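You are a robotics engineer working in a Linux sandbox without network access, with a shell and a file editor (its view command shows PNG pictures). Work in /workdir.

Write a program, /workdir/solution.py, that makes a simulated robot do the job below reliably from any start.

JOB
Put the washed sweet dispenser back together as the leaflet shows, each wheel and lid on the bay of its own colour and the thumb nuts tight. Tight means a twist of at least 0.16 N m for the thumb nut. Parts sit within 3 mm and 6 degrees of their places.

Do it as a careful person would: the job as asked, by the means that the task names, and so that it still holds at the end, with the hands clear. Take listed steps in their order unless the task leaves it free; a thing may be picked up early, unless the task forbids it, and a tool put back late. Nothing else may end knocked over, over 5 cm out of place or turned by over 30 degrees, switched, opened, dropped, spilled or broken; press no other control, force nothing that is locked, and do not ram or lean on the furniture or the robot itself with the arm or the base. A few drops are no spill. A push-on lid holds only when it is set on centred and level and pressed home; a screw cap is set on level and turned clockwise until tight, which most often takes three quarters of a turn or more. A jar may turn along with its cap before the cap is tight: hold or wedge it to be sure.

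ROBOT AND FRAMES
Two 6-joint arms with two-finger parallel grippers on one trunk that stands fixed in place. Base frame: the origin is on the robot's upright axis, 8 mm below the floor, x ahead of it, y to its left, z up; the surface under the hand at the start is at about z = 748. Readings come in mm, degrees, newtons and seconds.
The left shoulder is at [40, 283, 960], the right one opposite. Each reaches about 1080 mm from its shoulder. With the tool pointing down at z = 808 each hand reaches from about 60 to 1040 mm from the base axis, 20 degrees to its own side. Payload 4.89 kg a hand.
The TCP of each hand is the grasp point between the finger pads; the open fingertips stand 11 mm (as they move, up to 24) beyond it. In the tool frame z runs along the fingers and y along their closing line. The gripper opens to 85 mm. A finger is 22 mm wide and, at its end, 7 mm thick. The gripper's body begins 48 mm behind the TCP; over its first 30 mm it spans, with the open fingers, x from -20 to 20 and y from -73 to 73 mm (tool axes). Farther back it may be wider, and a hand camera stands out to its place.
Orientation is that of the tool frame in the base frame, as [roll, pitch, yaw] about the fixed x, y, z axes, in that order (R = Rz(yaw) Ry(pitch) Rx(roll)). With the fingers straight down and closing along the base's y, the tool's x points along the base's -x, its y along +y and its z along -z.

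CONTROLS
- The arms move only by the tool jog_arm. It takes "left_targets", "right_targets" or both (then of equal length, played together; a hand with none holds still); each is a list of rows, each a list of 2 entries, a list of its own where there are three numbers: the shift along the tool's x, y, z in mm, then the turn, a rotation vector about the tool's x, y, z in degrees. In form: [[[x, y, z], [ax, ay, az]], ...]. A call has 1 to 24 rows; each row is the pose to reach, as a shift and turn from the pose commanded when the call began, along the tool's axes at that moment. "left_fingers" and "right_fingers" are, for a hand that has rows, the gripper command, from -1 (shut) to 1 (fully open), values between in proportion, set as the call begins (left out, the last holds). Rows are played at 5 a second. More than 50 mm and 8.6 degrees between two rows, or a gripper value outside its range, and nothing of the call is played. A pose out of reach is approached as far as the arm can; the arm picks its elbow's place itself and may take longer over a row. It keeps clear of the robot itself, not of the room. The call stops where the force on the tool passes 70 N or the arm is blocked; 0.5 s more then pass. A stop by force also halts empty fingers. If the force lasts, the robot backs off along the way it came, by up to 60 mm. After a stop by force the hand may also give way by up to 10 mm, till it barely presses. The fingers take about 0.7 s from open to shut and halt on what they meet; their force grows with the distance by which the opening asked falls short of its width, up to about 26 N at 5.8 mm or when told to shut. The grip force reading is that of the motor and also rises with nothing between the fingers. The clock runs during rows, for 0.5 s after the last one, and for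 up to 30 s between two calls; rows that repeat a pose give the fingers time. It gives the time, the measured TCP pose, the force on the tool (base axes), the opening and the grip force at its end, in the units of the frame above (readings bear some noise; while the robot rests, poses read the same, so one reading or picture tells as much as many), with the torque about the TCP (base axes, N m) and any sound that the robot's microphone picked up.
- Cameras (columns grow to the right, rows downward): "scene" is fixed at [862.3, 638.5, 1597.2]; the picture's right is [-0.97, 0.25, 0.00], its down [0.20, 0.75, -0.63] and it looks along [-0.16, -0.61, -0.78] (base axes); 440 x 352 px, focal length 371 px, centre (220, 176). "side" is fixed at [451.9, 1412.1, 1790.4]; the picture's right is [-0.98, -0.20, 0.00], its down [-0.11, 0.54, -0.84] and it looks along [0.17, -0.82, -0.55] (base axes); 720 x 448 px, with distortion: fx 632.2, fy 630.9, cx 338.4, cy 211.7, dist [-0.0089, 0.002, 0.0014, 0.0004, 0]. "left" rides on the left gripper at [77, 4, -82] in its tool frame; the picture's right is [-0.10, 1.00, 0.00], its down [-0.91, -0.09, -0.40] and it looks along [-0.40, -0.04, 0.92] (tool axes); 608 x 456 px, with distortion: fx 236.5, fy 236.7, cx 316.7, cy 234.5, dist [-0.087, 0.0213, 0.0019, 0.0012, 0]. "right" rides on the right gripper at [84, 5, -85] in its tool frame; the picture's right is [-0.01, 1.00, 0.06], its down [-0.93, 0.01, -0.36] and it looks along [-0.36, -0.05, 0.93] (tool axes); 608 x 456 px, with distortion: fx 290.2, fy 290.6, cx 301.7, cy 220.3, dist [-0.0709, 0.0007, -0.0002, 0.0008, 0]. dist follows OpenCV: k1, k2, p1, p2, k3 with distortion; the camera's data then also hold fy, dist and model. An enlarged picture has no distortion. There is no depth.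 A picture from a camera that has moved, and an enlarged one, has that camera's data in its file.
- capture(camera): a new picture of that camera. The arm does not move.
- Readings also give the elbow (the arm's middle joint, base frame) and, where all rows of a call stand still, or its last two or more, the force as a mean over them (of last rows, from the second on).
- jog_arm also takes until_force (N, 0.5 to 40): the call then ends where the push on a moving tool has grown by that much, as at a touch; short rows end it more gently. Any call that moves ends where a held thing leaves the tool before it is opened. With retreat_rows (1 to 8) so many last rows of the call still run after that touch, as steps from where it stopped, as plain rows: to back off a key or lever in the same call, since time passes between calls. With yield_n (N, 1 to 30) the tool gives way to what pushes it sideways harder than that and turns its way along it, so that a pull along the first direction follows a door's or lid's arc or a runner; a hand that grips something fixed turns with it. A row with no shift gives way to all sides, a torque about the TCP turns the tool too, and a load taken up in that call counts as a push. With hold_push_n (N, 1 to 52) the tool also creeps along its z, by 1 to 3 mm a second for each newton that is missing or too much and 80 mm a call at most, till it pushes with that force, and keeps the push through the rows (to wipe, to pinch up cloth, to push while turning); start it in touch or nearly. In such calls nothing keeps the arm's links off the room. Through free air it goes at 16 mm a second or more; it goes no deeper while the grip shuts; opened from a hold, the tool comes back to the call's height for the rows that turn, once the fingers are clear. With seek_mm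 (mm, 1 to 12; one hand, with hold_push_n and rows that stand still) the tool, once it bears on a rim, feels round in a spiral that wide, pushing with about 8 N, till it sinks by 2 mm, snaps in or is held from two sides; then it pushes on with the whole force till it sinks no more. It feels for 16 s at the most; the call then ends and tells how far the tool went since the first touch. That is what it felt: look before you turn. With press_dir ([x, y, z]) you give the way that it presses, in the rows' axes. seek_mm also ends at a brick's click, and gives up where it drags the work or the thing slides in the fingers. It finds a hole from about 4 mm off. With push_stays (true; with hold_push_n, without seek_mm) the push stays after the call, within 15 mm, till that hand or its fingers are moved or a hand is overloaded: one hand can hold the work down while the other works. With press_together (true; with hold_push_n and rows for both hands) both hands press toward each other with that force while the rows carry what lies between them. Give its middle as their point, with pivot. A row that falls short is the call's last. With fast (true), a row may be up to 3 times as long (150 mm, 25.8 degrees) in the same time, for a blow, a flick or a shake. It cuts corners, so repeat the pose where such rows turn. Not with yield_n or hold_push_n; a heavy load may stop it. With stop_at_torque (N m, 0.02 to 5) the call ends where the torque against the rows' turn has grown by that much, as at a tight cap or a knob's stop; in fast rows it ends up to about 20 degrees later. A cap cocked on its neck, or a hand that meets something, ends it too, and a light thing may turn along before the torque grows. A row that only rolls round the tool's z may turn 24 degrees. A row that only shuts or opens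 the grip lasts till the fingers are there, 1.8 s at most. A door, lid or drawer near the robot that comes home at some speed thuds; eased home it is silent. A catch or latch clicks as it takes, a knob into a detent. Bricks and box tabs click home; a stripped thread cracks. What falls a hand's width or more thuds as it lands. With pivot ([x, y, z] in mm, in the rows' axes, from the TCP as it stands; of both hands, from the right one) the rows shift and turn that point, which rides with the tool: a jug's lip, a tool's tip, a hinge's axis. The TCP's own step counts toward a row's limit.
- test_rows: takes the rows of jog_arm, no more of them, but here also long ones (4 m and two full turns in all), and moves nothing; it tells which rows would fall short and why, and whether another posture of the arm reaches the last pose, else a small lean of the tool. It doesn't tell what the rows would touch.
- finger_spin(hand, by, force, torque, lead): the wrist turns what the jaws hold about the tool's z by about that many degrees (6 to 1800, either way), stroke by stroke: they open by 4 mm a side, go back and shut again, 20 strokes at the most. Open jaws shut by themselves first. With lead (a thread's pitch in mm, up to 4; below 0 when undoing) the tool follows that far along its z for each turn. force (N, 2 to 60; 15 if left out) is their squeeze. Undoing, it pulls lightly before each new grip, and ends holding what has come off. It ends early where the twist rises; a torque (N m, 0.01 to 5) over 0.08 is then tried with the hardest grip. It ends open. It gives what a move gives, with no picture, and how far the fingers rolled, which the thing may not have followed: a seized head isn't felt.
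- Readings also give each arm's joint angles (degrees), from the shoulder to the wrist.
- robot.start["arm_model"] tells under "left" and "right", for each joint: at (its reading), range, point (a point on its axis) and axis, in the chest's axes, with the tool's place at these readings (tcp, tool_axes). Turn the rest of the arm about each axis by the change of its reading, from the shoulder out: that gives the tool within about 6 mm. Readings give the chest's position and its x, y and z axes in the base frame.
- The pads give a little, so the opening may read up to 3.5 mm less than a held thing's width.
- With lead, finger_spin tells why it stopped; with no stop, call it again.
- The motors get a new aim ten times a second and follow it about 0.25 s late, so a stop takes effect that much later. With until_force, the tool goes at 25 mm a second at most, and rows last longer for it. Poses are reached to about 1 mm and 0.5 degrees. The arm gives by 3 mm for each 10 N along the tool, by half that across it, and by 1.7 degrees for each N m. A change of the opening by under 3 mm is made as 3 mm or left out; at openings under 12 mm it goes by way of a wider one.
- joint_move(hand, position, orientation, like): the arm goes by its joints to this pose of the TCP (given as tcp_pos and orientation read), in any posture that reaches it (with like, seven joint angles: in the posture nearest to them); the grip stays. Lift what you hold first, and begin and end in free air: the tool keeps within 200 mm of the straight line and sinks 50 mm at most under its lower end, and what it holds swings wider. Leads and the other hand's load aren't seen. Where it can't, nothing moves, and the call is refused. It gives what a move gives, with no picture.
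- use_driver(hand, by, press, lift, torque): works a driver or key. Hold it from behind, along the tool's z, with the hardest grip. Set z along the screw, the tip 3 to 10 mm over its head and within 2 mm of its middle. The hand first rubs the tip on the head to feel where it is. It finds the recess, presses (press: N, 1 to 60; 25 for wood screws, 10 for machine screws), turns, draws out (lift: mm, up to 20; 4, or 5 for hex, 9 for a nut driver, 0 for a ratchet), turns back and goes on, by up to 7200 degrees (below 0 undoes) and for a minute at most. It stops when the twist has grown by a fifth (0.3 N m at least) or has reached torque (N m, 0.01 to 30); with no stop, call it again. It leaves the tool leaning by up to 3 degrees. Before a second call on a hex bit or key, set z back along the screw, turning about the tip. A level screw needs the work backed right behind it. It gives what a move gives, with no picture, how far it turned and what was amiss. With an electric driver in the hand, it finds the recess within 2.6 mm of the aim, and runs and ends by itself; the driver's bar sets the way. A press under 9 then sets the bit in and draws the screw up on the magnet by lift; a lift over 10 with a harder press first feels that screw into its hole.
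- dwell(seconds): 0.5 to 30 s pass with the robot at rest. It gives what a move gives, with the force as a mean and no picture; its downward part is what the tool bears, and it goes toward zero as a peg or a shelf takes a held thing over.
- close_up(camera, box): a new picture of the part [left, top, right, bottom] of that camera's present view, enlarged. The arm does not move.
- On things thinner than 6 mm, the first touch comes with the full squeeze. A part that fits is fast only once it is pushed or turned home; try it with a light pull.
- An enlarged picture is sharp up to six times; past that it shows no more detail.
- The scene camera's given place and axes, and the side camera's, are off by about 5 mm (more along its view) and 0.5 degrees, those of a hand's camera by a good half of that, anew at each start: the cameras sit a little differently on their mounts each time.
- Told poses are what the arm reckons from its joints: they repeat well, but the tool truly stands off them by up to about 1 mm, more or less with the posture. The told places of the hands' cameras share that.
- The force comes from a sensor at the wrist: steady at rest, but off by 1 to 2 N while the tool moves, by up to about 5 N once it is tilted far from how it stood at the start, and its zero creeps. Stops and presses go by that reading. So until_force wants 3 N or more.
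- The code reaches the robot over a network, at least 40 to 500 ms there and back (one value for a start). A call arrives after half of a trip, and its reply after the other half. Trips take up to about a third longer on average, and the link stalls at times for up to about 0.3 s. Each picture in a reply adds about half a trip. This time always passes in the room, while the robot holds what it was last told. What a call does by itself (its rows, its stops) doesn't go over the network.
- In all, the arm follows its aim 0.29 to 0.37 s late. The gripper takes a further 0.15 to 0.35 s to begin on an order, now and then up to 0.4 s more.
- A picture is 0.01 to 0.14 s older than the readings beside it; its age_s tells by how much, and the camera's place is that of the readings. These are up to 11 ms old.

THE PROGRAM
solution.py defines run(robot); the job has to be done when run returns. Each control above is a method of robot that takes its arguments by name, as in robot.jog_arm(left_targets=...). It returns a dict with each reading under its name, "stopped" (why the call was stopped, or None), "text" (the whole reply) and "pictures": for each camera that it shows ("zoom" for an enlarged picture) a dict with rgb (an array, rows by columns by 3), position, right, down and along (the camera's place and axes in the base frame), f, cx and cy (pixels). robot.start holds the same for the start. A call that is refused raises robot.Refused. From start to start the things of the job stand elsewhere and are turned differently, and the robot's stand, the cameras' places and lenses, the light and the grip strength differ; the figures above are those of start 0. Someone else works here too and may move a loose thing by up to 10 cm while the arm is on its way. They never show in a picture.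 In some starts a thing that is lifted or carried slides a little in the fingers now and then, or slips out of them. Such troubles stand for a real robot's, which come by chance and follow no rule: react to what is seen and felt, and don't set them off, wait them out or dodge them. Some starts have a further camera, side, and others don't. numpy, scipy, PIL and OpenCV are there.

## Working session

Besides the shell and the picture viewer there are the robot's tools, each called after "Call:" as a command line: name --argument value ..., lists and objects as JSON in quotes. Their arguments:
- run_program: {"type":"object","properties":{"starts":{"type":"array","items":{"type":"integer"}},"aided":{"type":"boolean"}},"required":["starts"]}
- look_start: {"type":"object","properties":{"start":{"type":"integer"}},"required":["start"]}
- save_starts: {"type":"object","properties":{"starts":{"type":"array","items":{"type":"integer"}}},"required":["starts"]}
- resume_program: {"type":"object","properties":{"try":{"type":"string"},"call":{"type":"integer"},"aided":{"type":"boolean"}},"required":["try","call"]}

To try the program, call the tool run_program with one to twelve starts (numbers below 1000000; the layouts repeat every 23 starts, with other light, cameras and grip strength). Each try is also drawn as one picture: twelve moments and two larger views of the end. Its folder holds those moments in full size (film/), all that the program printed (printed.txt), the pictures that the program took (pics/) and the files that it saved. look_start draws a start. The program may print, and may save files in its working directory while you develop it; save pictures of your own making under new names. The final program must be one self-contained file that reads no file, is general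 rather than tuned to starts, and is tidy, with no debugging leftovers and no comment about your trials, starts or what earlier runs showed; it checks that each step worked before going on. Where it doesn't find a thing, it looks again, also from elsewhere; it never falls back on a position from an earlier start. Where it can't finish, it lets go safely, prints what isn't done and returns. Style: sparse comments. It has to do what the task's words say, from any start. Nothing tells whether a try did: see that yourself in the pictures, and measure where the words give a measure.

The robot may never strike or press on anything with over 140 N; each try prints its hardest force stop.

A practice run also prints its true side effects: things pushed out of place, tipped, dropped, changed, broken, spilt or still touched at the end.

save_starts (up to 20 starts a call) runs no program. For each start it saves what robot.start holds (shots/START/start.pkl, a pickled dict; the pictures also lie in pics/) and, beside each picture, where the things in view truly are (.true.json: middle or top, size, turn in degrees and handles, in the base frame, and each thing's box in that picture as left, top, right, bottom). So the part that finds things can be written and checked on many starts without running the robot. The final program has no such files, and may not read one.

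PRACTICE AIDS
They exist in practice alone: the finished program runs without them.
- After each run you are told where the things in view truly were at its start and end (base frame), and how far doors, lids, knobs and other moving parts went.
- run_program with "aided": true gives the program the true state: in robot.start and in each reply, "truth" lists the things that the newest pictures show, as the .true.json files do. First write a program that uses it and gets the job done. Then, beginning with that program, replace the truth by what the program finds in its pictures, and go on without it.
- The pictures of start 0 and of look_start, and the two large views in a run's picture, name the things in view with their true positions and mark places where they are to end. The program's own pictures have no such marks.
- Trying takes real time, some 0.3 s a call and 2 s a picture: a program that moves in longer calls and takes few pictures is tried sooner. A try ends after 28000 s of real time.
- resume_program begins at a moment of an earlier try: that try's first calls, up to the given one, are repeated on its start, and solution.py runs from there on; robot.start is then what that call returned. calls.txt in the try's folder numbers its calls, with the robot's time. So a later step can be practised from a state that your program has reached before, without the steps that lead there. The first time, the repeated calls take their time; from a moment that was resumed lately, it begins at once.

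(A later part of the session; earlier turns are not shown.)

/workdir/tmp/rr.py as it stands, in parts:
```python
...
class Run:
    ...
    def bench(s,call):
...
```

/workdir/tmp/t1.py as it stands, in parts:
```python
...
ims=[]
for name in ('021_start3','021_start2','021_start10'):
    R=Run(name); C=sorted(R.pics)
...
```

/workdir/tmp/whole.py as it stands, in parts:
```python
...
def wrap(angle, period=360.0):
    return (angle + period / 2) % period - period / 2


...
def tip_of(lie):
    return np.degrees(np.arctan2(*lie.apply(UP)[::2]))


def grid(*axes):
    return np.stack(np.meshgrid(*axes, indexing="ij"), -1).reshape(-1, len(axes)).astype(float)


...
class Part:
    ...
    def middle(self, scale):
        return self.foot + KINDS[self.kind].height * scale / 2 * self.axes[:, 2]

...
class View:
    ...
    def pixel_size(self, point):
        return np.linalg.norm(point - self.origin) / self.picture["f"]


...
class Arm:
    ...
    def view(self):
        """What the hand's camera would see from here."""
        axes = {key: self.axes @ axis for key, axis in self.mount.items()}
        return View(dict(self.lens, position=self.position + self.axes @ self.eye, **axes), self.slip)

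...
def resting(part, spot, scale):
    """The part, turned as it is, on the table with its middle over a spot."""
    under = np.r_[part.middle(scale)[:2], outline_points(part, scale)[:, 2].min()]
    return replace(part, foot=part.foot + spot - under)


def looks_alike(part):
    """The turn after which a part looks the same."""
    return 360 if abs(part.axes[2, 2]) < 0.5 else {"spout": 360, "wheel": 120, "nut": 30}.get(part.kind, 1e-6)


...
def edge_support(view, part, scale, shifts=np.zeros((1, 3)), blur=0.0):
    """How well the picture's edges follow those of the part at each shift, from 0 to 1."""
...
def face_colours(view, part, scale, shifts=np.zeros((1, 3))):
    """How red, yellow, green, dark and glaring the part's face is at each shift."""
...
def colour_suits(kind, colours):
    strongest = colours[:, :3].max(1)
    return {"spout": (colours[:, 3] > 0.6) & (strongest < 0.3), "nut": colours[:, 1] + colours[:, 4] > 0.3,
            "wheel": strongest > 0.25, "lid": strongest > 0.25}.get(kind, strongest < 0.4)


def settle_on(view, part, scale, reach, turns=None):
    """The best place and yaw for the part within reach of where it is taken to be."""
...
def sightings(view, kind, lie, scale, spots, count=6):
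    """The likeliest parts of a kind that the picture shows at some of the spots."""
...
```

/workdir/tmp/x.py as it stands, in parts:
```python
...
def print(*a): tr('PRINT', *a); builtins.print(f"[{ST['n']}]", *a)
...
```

View /workdir/tmp/a.png

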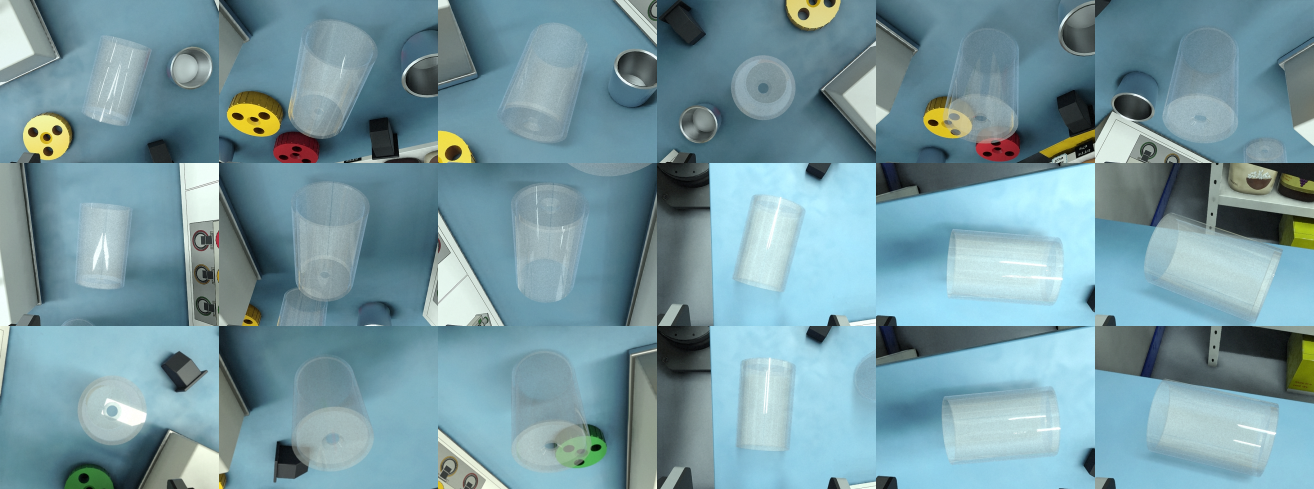

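```bash
cd /workdir/tmp; cat > t2.py <<'E'
from rr import *
import whole
for name,calls in (('021_start2',(68,120,628,828)),('021_start10',(66,))):
    R=Run(name); C=sorted(R.pics)
    for r in R.rec:
        if r[0]!='tipped' or r[1] not in calls: continue
        p=Part(**r[2]); cs=[c for c in C if c>r[1]][:3]; b=R.bench(r[1]); v=R.view(cs[0],b)[2]; s=b.scale
        spot=np.r_[p.middle(s)[:2],b.table]; spots=spot+grid(*[np.arange(-24,25,3.)]*2,[0])
        q=settle_on(v,p,s,9); print(p.kind,q.score,face_colours(v,q,s),v.pixel_size(spot),'coarse',edge_support(v,q,s,np.zeros((1,3)),1.5),[ (round(x.score,2),(x.middle(s)-q.middle(s)).round()[:2].tolist()) for x in sightings(v,p.kind,p.lie,s,spots,4)])
E
python3 t2.py
```

```text
hopper 0.4135367191064928 [[0.   0.   0.   0.   0.25]] 0.4568753866960511 coarse [0.12] [(np.float64(0.18), [-20.0, -17.0]), (np.float64(0.14), [18.0, -18.0]), (np.float64(0.16), [-16.0, 21.0]), (np.float64(0.12), [19.0, 9.0])]
hopper 0.36149865548578897 [[0. 0. 0. 0. 0.]] 0.457423844693824 coarse [0.11] [(np.float64(0.19), [-16.0, -14.0]), (np.float64(0.13), [-23.0, 16.0]), (np.float64(0.14), [14.0, 25.0]), (np.float64(0.1), [20.0, -8.0])]
wheel 0.8514999834371331 [[0.73 0.11 0.   0.38 0.  ]] 0.4619161525134472 coarse [0.29] [(np.float64(0.43), [0.0, 19.0]), (np.float64(0.36), [0.0, -27.0]), (np.float64(0.16), [-23.0, 1.0]), (np.float64(0.68), [19.0, -2.0])]
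nut 0.7532073832406355 [[0.   1.   0.   0.25 0.  ]] 0.4617620416178654 coarse [0.17] [(np.float64(0.23), [-17.0, -12.0])]
hopper 0.3866793243366728 [[0.   0.   0.   0.   0.25]] 0.46700980206718234 coarse [0.11] [(np.float64(0.19), [18.0, 12.0]), (np.float64(0.17), [17.0, -11.0]), (np.float64(0.15), [-16.0, 18.0]), (np.float64(0.16), [-16.0, -10.0])]
```

```bash
cd /workdir/tmp; cat > t2.py <<'E'
from rr import *
rng=np.random.default_rng(0)
for name in sys.argv[1:]:
    R=Run(name); C=sorted(R.pics)
    for r in R.rec:
        if r[0]!='tipped': continue
        p=Part(**r[2]); cs=[c for c in C if c>r[1]][:3]; b=R.bench(r[1]); v=R.view(cs[0],b)[2]; s=b.scale
        spot=np.r_[p.middle(s)[:2]+rng.uniform(-8,8,2),b.table]; t=time.time()
        q=settle_on(v,resting(Part(p.kind,spot,rng.uniform(0,5),lie=p.lie),spot,s),s,21)
        print(name[9:],r[1],p.kind,round(tip_of(p.lie)),f'{q.score:.2f}',(q.middle(s)-p.middle(s)).round()[:2],round(wrap(q.yaw-p.yaw,looks_alike(p))),colour_suits(p.kind,face_colours(v,q,s)),f'{time.time()-t:.1f}s')
E
python3 t2.py 021_start3 021_start2 021_start10
```

```text
3 69 hopper 90 0.36 [ 6. -6.] 180 [ True] 0.9s
3 93 hopper 180 0.48 [ 1. -0.] 0 [ True] 0.1s
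3 119 hopper 90 0.42 [-5.  5.] 0 [ True] 0.9s
3 144 cup 86 0.56 [-4.  1.] 1 [ True] 0.3s
3 168 cup 180 0.30 [-2. -1.] 0 [ True] 0.1s
3 193 cup 86 0.71 [ 1. -1.] 0 [ True] 0.3s
3 220 spout 90 0.83 [-1.  1.] 1 [ True] 0.3s
3 654 wheel 90 0.72 [3. 2.] 0 [ True] 0.3s
3 680 lid 90 0.88 [-3.  4.] 1 [ True] 0.5s
3 896 nut 90 0.58 [2. 0.] -1 [False] 0.3s
2 68 hopper 90 0.41 [ 2. -1.] 0 [ True] 0.9s
2 92 hopper 180 0.37 [-0. -1.] 0 [ True] 0.1s
2 120 hopper 90 0.20 [-18. -15.] 90 [ True] 0.9s
2 146 cup 86 0.53 [ 3. -5.] 1 [ True] 0.4s
2 301 cup 86 0.63 [-3.  2.] 1 [ True] 0.4s
2 327 spout 90 0.75 [ 0. -1.] 0 [ True] 0.3s
2 628 wheel 90 0.86 [-1.  4.] 0 [ True] 0.4s
2 656 lid 90 0.76 [-3. -9.] 0 [ True] 0.5s
2 828 nut 90 0.76 [ 0. -0.] 0 [ True] 0.2s
2 1004 nut 90 0.66 [-0. -1.] 0 [False] 0.3s
10 66 hopper 90 0.33 [4. 1.] 180 [ True] 0.9s
10 92 hopper 180 0.43 [ 1. -0.] 0 [ True] 0.1s
10 118 hopper 90 0.46 [-4. -5.] 0 [ True] 0.9s
10 141 cup 86 0.73 [-2.  4.] 0 [ True] 0.4s
10 221 cup 180 0.45 [1. 1.] 0 [ True] 0.1s
10 249 cup 86 0.64 [ 1. -1.] 0 [ True] 0.4s
10 276 spout 90 0.68 [0. 1.] 0 [ True] 0.3s
10 710 wheel 90 0.74 [-2. -1.] -180 [ True] 0.4s
10 780 lid 90 0.61 [ 1. -0.] 0 [ True] 0.5s
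10 804 lid 180 0.65 [0. 0.] 0 [ True] 0.1s
10 831 nut 90 0.67 [ 2. -4.] 0 [False] 0.3s
10 855 nut 180 0.61 [0. 2.] 7 [ True] 0.1s
```

```bash
cd /workdir; awk -F'[[ ]' '$2>1011' runs/021_start2/trace.txt | grep -E "EXAM|MOVE|PRINT|SURVEY" | sed -E 's/Frame\(.*leaflet//' | cut -c1-190 | head -120
```

```text
[1035 2908s]   EXAM [323.1 -97.  740.7] {'wheel', 'lid', 'hopper', 'cup', 'nut', 'spout'} [('spout', 90, 139, '0.81', 'err [-1.1  0.4  5.4] tilt 90 dyaw -0.6')]
[1041 2925s]   EXAM [ 381.8 -350.1  740.7] {'wheel', 'cup', 'lid', 'hopper', 'nut'} []
[1047 2944s]   EXAM [273.3 -10.2 740.7] {'wheel', 'cup', 'lid', 'hopper', 'nut'} []
[1053 2959s]   EXAM [ 531.1 -274.   740.7] {'wheel', 'cup', 'lid', 'hopper', 'nut'} [('hopper', 180, 0, '0.46', 'err [-0.7  0.8 -0.7] tilt 180 dyaw -161.0')]
[1060 2980s]   EXAM [ 411.9 -516.3  740.7] {'wheel', 'cup', 'lid', 'hopper', 'nut'} []
[1070 3014s]   EXAM [868.7 126.4 740.7] {'wheel', 'cup', 'lid', 'hopper', 'nut'} [('wheel', 90, 180, '0.78', 'err [-0.4  1.1 -0.3] tilt 90 dyaw 0.1')]
[1076 3030s]   EXAM [537.1  26.1 740.7] {'wheel', 'cup', 'lid', 'hopper', 'nut'} [('lid', 90, 170, '0.71', 'err [-0.7 -0.2 -0.3] tilt 90 dyaw 0.4')]
[1110 3128s]   EXAM [ 384.4 -350.8  740.7] {'nut', 'hopper', 'cup'} [('hopper', 90, 280, '0.40', 'err [ 0.   1.5 -0.8] tilt 90 dyaw -180.0')]
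[1117 3145s]   EXAM [ 952.6 -354.2  740.7] {'nut', 'hopper', 'cup'} [('cup', 85, 203, '0.37', '')]
[1123 3162s]   EXAM [649.9  72.2 740.7] {'nut', 'hopper', 'cup'} [('cup', 86, 51, '0.67', 'err [-0.5  1.2 -0.7] tilt 86 dyaw -172.2')]
[1129 3176s]   EXAM [408.6 -15.4 740.7] {'nut', 'hopper', 'cup'} [('cup', 86, 220, '0.69', 'err [-0.1  1.1 -0.7] tilt 86 dyaw -177.4')]
[1135 3188s]   EXAM [649.1  12.3 740.7] {'nut', 'hopper', 'cup'} []
[1135 3188s]   EXAM [1024.7 -305.6  740.7] {'nut', 'hopper', 'cup'} []
[1174 3298s]   EXAM [ 942.2 -362.   740.7] {'nut'} []
[1177 3308s]   EXAM [412.7  46.4 740.7] {'nut'} []
[1185 3329s]   EXAM [458.9  19.5 740.7] {'nut'} [('nut', 90, 100, '0.64', '')]
[1191 3342s]   EXAM [301.7 -20.8 740.7] {'nut'} [('nut', 90, 200, '0.72', '')]
[1194 3350s]   EXAM [ 491.6 -497.4  740.7] {'nut'} []
[1196 3356s]   EXAM [ 596.2 -193.3  740.7] {'nut'} []
[1196 3356s] SURVEY 18  1.00 s0.81 c0.69 c0.67 w0.78 s0.85 c0.78 s0.85 w0.92 w0.89 h0.46 l0.93 l0.71 l0.92 h0.53 h0.40 n0.94 n0.72 n0.64
[1196 3356s] MOVE cup None [640.   56.1 761.9] -> None left grip [ 25.6  -0.    9.7   0.  -42. ] cost 3
[1216 3405s] MOVE cup None [422.8  -4.4 761.9] -> None left grip [ 23.7  -0.   11.1   0.  -30. ] cost 4
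[1235 3448s] MOVE cup None [387.7 -21.  740.7] -> (1, [606.0, -57.0, 750.0]) left grip [ -1.1   0.2  42.4 170.   -6. ] cost 1
[1252 3491s] MOVE cup None [834.7  24.7 740.7] -> (0, [696.0, -41.0, 750.0]) left grip [ -0.2   1.1  42.4 100.   -6. ] cost 1
[1268 3527s] MOVE cup None [615.4  57.3 740.7] -> (2, [516.0, -73.0, 750.0]) left grip [  1.2  -2.   43.1 300.  -12. ] cost 1
[1286 3563s] MOVE spout None [ 338.9 -109.7  765.4] -> None left grip [ 28.2  -0.   12.    0.  -42. ] cost 3
[1301 3598s] MOVE spout None [ 427.5 -238.7  740.7] -> (1, [609.0, -72.0, 795.0]) left grip [ -2.8   0.   33.3 180.  -12. ] cost 8
[1306 3613s] PRINT Setback: the spout is not where it was.
[1333 3691s]   EXAM [ 469.2 -294.8  740.7] {'wheel', 'lid', 'hopper', 'nut', 'spout'} [('spout', 0, 82, '0.78', 'err [-1.6 -4.9 -0.2] tilt 0 dyaw 0.6')]
[1339 3707s]   EXAM [ 533.7 -274.8  740.7] {'wheel', 'lid', 'hopper', 'nut'} [('hopper', 180, 0, '0.47', 'err [-1.   0.8 -0.7] tilt 180 dyaw -161.0')]
[1345 3719s]   EXAM [ 384.7 -357.   740.7] {'nut', 'wheel', 'lid', 'hopper'} []
[1353 3742s]   EXAM [ 393.4 -491.   740.7] {'nut', 'wheel', 'lid', 'hopper'} []
[1360 3759s]   EXAM [868.7 125.6 740.7] {'nut', 'wheel', 'lid', 'hopper'} [('wheel', 90, 360, '0.72', 'err [-0.4 -0.3 -0.3] tilt 90 dyaw 179.9')]
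[1366 3775s]   EXAM [538.3  19.3 740.7] {'nut', 'wheel', 'lid', 'hopper'} [('lid', 90, 170, '0.71', 'err [-0.7 -0.1 -0.3] tilt 90 dyaw 0.4')]
[1373 3789s]   EXAM [1028.4 -357.1  740.7] {'nut', 'wheel', 'lid', 'hopper'} []
[1375 3791s]   EXAM [ 946.7 -369.7  740.7] {'nut', 'wheel', 'lid', 'hopper'} []
[1409 3882s]   EXAM [ 384.5 -350.6  740.7] {'nut', 'hopper'} [('hopper', 90, 280, '0.39', 'err [-0.2  1.3 -0.8] tilt 90 dyaw -180.0')]
[1416 3899s]   EXAM [ 952.3 -355.4  740.7] {'nut', 'hopper'} []
[1422 3912s]   EXAM [650.9  33.3 740.7] {'nut', 'hopper'} []
[1428 3928s]   EXAM [304.7 -20.7 740.7] {'nut', 'hopper'} []
[1434 3941s]   EXAM [460.9  18.9 740.7] {'nut', 'hopper'} []
[1434 3941s]   EXAM [1025.3 -309.9  740.7] {'nut', 'hopper'} []
[1469 4044s]   EXAM [ 942.4 -361.2  740.7] {'nut'} []
[1476 4063s]   EXAM [301.6 -20.9 740.7] {'nut'} [('nut', 90, 200, '0.74', '')]
[1483 4081s]   EXAM [459.5  19.5 740.7] {'nut'} [('nut', 90, 280, '0.52', '')]
[1485 4085s]   EXAM [410.9  51.5 740.7] {'nut'} []
[1491 4102s]   EXAM [ 493.2 -498.1  740.7] {'nut'} []
[1493 4108s]   EXAM [ 597.3 -193.3  740.7] {'nut'} []
[1493 4108s] SURVEY 18  1.00 s0.86 s0.85 w0.92 w0.72 w0.91 h0.47 s0.78 h0.56 l0.71 l0.93 l0.93 h0.39 n0.74 n0.94 n0.52
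[1493 4108s] MOVE spout None [ 353.  -204.1  740.7] -> (2, [519.0, -88.0, 795.0]) left grip [ -2.8   0.   33.3 180.  -12. ] cost 8
[1512 4156s] MOVE spout None [386.2 -20.6 740.7] -> (0, [698.0, -56.0, 795.0]) left grip [ -2.8   0.   33.3 180.  -12. ] cost 8
[1529 4200s] MOVE spout None [ 469.4 -294.9  740.7] -> None right grip [ 5.8  3.6 34.1 90.  -9. ] cost 0
[1548 4241s] MOVE spout None [ 417.4 -219.8  740.7] -> (1, [609.0, -72.0, 795.0]) left grip [ -2.8   0.   33.3 180.  -12. ] cost 8
[1569 4292s] MOVE wheel red [856.  122.7 771.7] -> None left grip [  9.6  -0.   10.5 180.    0. ] cost 25
[1586 4329s] MOVE wheel red [625.2  62.2 771.7] -> None left grip [ 23.5  -0.    8.4 180.   42. ] cost 3
[1595 4344s] PRINT Setback: there is no room to set a part down.
[1627 4420s]   EXAM [ 533.7 -274.7  740.7] {'wheel', 'lid', 'hopper', 'nut'} [('hopper', 180, 0, '0.47', 'err [-1.   0.7 -0.7] tilt 180 dyaw -161.0')]
[1633 4431s]   EXAM [ 384.  -357.9  740.7] {'nut', 'wheel', 'lid', 'hopper'} []
[1640 4452s]   EXAM [ 396.5 -484.2  740.7] {'nut', 'wheel', 'lid', 'hopper'} []
[1647 4470s]   EXAM [333.6   6.  740.7] {'nut', 'wheel', 'lid', 'hopper'} []
[1654 4490s]   EXAM [635.3  63.3 740.7] {'nut', 'wheel', 'lid', 'hopper'} [('wheel', 90, 0, '0.62', 'err [-0.6 -0.2  0.7] tilt 90 dyaw -179.9')]
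[1660 4505s]   EXAM [538.1  19.  740.7] {'nut', 'wheel', 'lid', 'hopper'} [('lid', 90, 170, '0.74', 'err [-0.6 -0.4 -0.3] tilt 90 dyaw 0.3')]
[1667 4518s]   EXAM [1029.3 -355.8  740.7] {'nut', 'wheel', 'lid', 'hopper'} []
[1701 4599s]   EXAM [ 384.8 -350.8  740.7] {'nut', 'hopper'} [('hopper', 90, 280, '0.40', 'err [-0.2  1.5 -0.8] tilt 90 dyaw -179.8')]
[1708 4616s]   EXAM [ 952.1 -355.5  740.7] {'nut', 'hopper'} []
[1715 4636s]   EXAM [304.7 -20.7 740.7] {'nut', 'hopper'} []
[1721 4650s]   EXAM [461.   19.1 740.7] {'nut', 'hopper'} []
[1727 4665s]   EXAM [648.8   6.5 740.7] {'nut', 'hopper'} []
[1727 4665s]   EXAM [1028.4 -311.1  740.7] {'nut', 'hopper'} []
[1762 4759s]   EXAM [ 940.2 -356.5  740.7] {'nut'} []
[1765 4768s]   EXAM [405.4  48.6 740.7] {'nut'} []
[1772 4786s]   EXAM [301.8 -21.  740.7] {'nut'} []
[1779 4806s]   EXAM [460.1  19.5 740.7] {'nut'} []
[1781 4812s]   EXAM [ 595.4 -194.2  740.7] {'nut'} []
[1789 4838s]   EXAM [725.8  58.1 740.7] {'nut'} []
[1789 4838s] SURVEY 16  1.00 w0.92 w0.92 l0.74 h0.47 l0.93 l0.93 h0.40 h0.51 w0.62 n0.94
[1789 4838s] MOVE wheel red [625.7  61.8 771.7] -> None left grip [ 23.5  -0.    8.4 180.   42. ] cost 3
[1800 4864s] PRINT Setback: there is no room to set a part down.
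[1830 4938s]   EXAM [ 534.2 -274.7  740.7] {'wheel', 'lid', 'hopper', 'nut'} [('hopper', 180, 0, '0.48', 'err [-0.8  0.9 -0.7] tilt 180 dyaw -161.0')]
[1836 4952s]   EXAM [325.4   5.7 740.7] {'nut', 'wheel', 'lid', 'hopper'} [('nut', 90, 200, '0.71', '')]
[1842 4965s]   EXAM [ 384.2 -357.6  740.7] {'nut', 'wheel', 'lid', 'hopper'} []
[1850 4989s]   EXAM [ 402.8 -500.8  740.7] {'nut', 'wheel', 'lid', 'hopper'} []
[1857 5009s]   EXAM [633.4  62.2 740.7] {'nut', 'wheel', 'lid', 'hopper'} [('wheel', 90, 179, '0.68', 'err [-0.2  0.4  0.7] tilt 90 dyaw 0.3')]
[1863 5023s]   EXAM [526.8  16.9 740.7] {'nut', 'wheel', 'lid', 'hopper'} [('lid', 90, 170, '0.71', 'err [-0.4 -0.4 -0.3] tilt 90 dyaw 0.3')]
[1870 5036s]   EXAM [1028.8 -356.9  740.7] {'nut', 'wheel', 'lid', 'hopper'} []
[1904 5117s]   EXAM [ 384.6 -350.9  740.7] {'nut', 'hopper'} [('hopper', 90, 280, '0.39', 'err [-0.1  1.2 -0.8] tilt 90 dyaw -179.9')]
[1911 5134s]   EXAM [ 952.1 -355.5  740.7] {'nut', 'hopper'} []
[1918 5154s]   EXAM [461.   19.1 740.7] {'nut', 'hopper'} []
[1918 5154s]   EXAM [1027.1 -312.   740.7] {'nut', 'hopper'} []
[1924 5169s]   EXAM [647.4   7.1 740.7] {'nut', 'hopper'} []
[1932 5194s]   EXAM [ 375.4 -412.5  740.7] {'nut', 'hopper'} []
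[1968 5293s]   EXAM [ 940.  -356.3  740.7] {'nut'} []
[1971 5301s]   EXAM [405.3  47.4 740.7] {'nut'} []
[1979 5323s]   EXAM [460.1  19.3 740.7] {'nut'} [('nut', 90, 101, '0.65', '')]
[1982 5333s]   EXAM [ 595.2 -194.5  740.7] {'nut'} []
[1984 5338s]   EXAM [240.   16.4 740.7] {'nut'} []
[1986 5344s]   EXAM [ 642.1 -182.5  740.7] {'nut'} []
[1986 5344s] SURVEY 18  1.00 w0.92 w0.92 h0.48 w0.68 l0.93 l0.71 h0.55 l0.92 h0.39 n0.93 n0.71 n0.65
[1986 5344s] MOVE wheel red [644.4  62.3 771.7] -> None left grip [ 23.5  -0.    8.4   0.  -42. ] cost 3
[2004 5388s] MOVE wheel red [634.8  62.2 740.7] -> (0, [709.0, -117.0, 831.0]) left grip [-4.2 -5.  22.7 50.  54. ] cost 10
[2020 5428s] MOVE wheel yellow [ 402.7 -117.   740.7] -> (1, [620.0, -133.0, 831.0]) left grip [ -5.7   3.3  22.7 330.   54. ] cost 16
[2038 5484s] MOVE wheel green [ 612.9 -238.5  740.7] -> (None, [364.0, -89.0, 741.0]) right grip [  2.9  -1.7  24.5 150.   24. ] cost 16
[2056 5530s] MOVE wheel green [363.6 -89.  740.7] -> (2, [530.0, -150.0, 830.0]) right grip [  2.4  -6.6  21.6 110.   60. ] cost 12
[2074 5573s] MOVE hopper None [ 378.9 -305.9  771.2] -> None right grip [ 69.5   0.    7.5 180.   48. ] cost 3
[2092 5613s] MOVE hopper None [ 534.2 -275.1  831.9] -> None right grip [  8.1  -0.  -22.4 180.   48. ] cost 3
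[2111 5658s] MOVE hopper None [ 304.6 -127.7  771.2] -> None right grip [ 69.5  -0.    7.5 180.   48. ] cost 3
[2129 5697s] MOVE hopper None [392.6 -40.4 740.7] -> (0, [709.0, -118.0, 850.0]) right grip [  0.9   1.5  86.9 240.   12. ] cost 1
[2145 5737s] MOVE hopper None [ 334.7 -137.6  740.7] -> (1, [619.0, -134.0, 850.0]) right grip [ -0.6   1.6  86.9 110.  -12. ] cost 1
[2160 5776s] MOVE hopper None [ 971.3 -127.1  740.7] -> (2, [530.0, -150.0, 850.0]) right grip [ -2.4  -0.9  87.5 200.  -18. ] cost 1
[2179 5823s] MOVE lid green [546.7  19.6 771.7] -> None right grip [ 24.1   0.    7.8 180.   48. ] cost 3
[2199 5873s] MOVE lid green [557.3  42.5 740.7] -> (2, [530.0, -150.0, 934.0]) right grip [  0.    0.8  27.7 270.    6. ] cost 2
[2215 5908s] MOVE lid red [814.5 -81.2 740.7] -> (0, [709.0, -118.0, 934.0]) right grip [  1.5  -0.8  28.6 330.  -12. ] cost 2
[2230 5943s] MOVE lid yellow [927.6   0.2 740.7] -> (1, [620.0, -133.0, 934.0]) left grip [ -2.2   1.3  29.2 150.  -18. ] cost 3
[2237 5964s] PRINT Setback: the lid is not where it was.
[2264 6026s]   EXAM [927.2  -0.6 740.7] {'nut', 'lid'} [('lid', 0, 0, '0.93', 'err [-0.7  0.6 -1. ] tilt 0 dyaw -11.0')]
[2271 6048s]   EXAM [332.9   1.6 740.7] {'nut'} []
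[2273 6054s]   EXAM [ 393.9 -506.7  740.7] {'nut'} []
[2276 6063s]   EXAM [1034.4 -352.5  740.7] {'nut'} []
[2285 6091s]   EXAM [459.4  19.5 740.7] {'nut'} [('nut', 90, 100, '0.65', '')]
[2288 6100s]   EXAM [ 943.2 -374.3  740.7] {'nut'} [('nut', 90, 19, '0.53', '')]
```

```bash
cd /workdir && cat build.sh && wc -l src/*.py
```

```text
#!/bin/bash
# usage: build.sh [tail.py]
cd /workdir
if [ -n "$1" ]; then cat $(ls src/[a-y]_*.py) "$1" > solution.py; else cat src/[a-z]_*.py > solution.py; fi
python3 -m py_compile solution.py && wc -l solution.py
  147 src/a_geometry.py
  235 src/b_views.py
  232 src/c_space.py
  133 src/d_arm.py
  107 src/e_fit.py
  227 src/f_parts.py
  244 src/g_bench.py
  232 src/h_plan.py
  166 src/i_work.py
   70 src/j_nuts.py
   31 src/y_run.py
 1824 total
```

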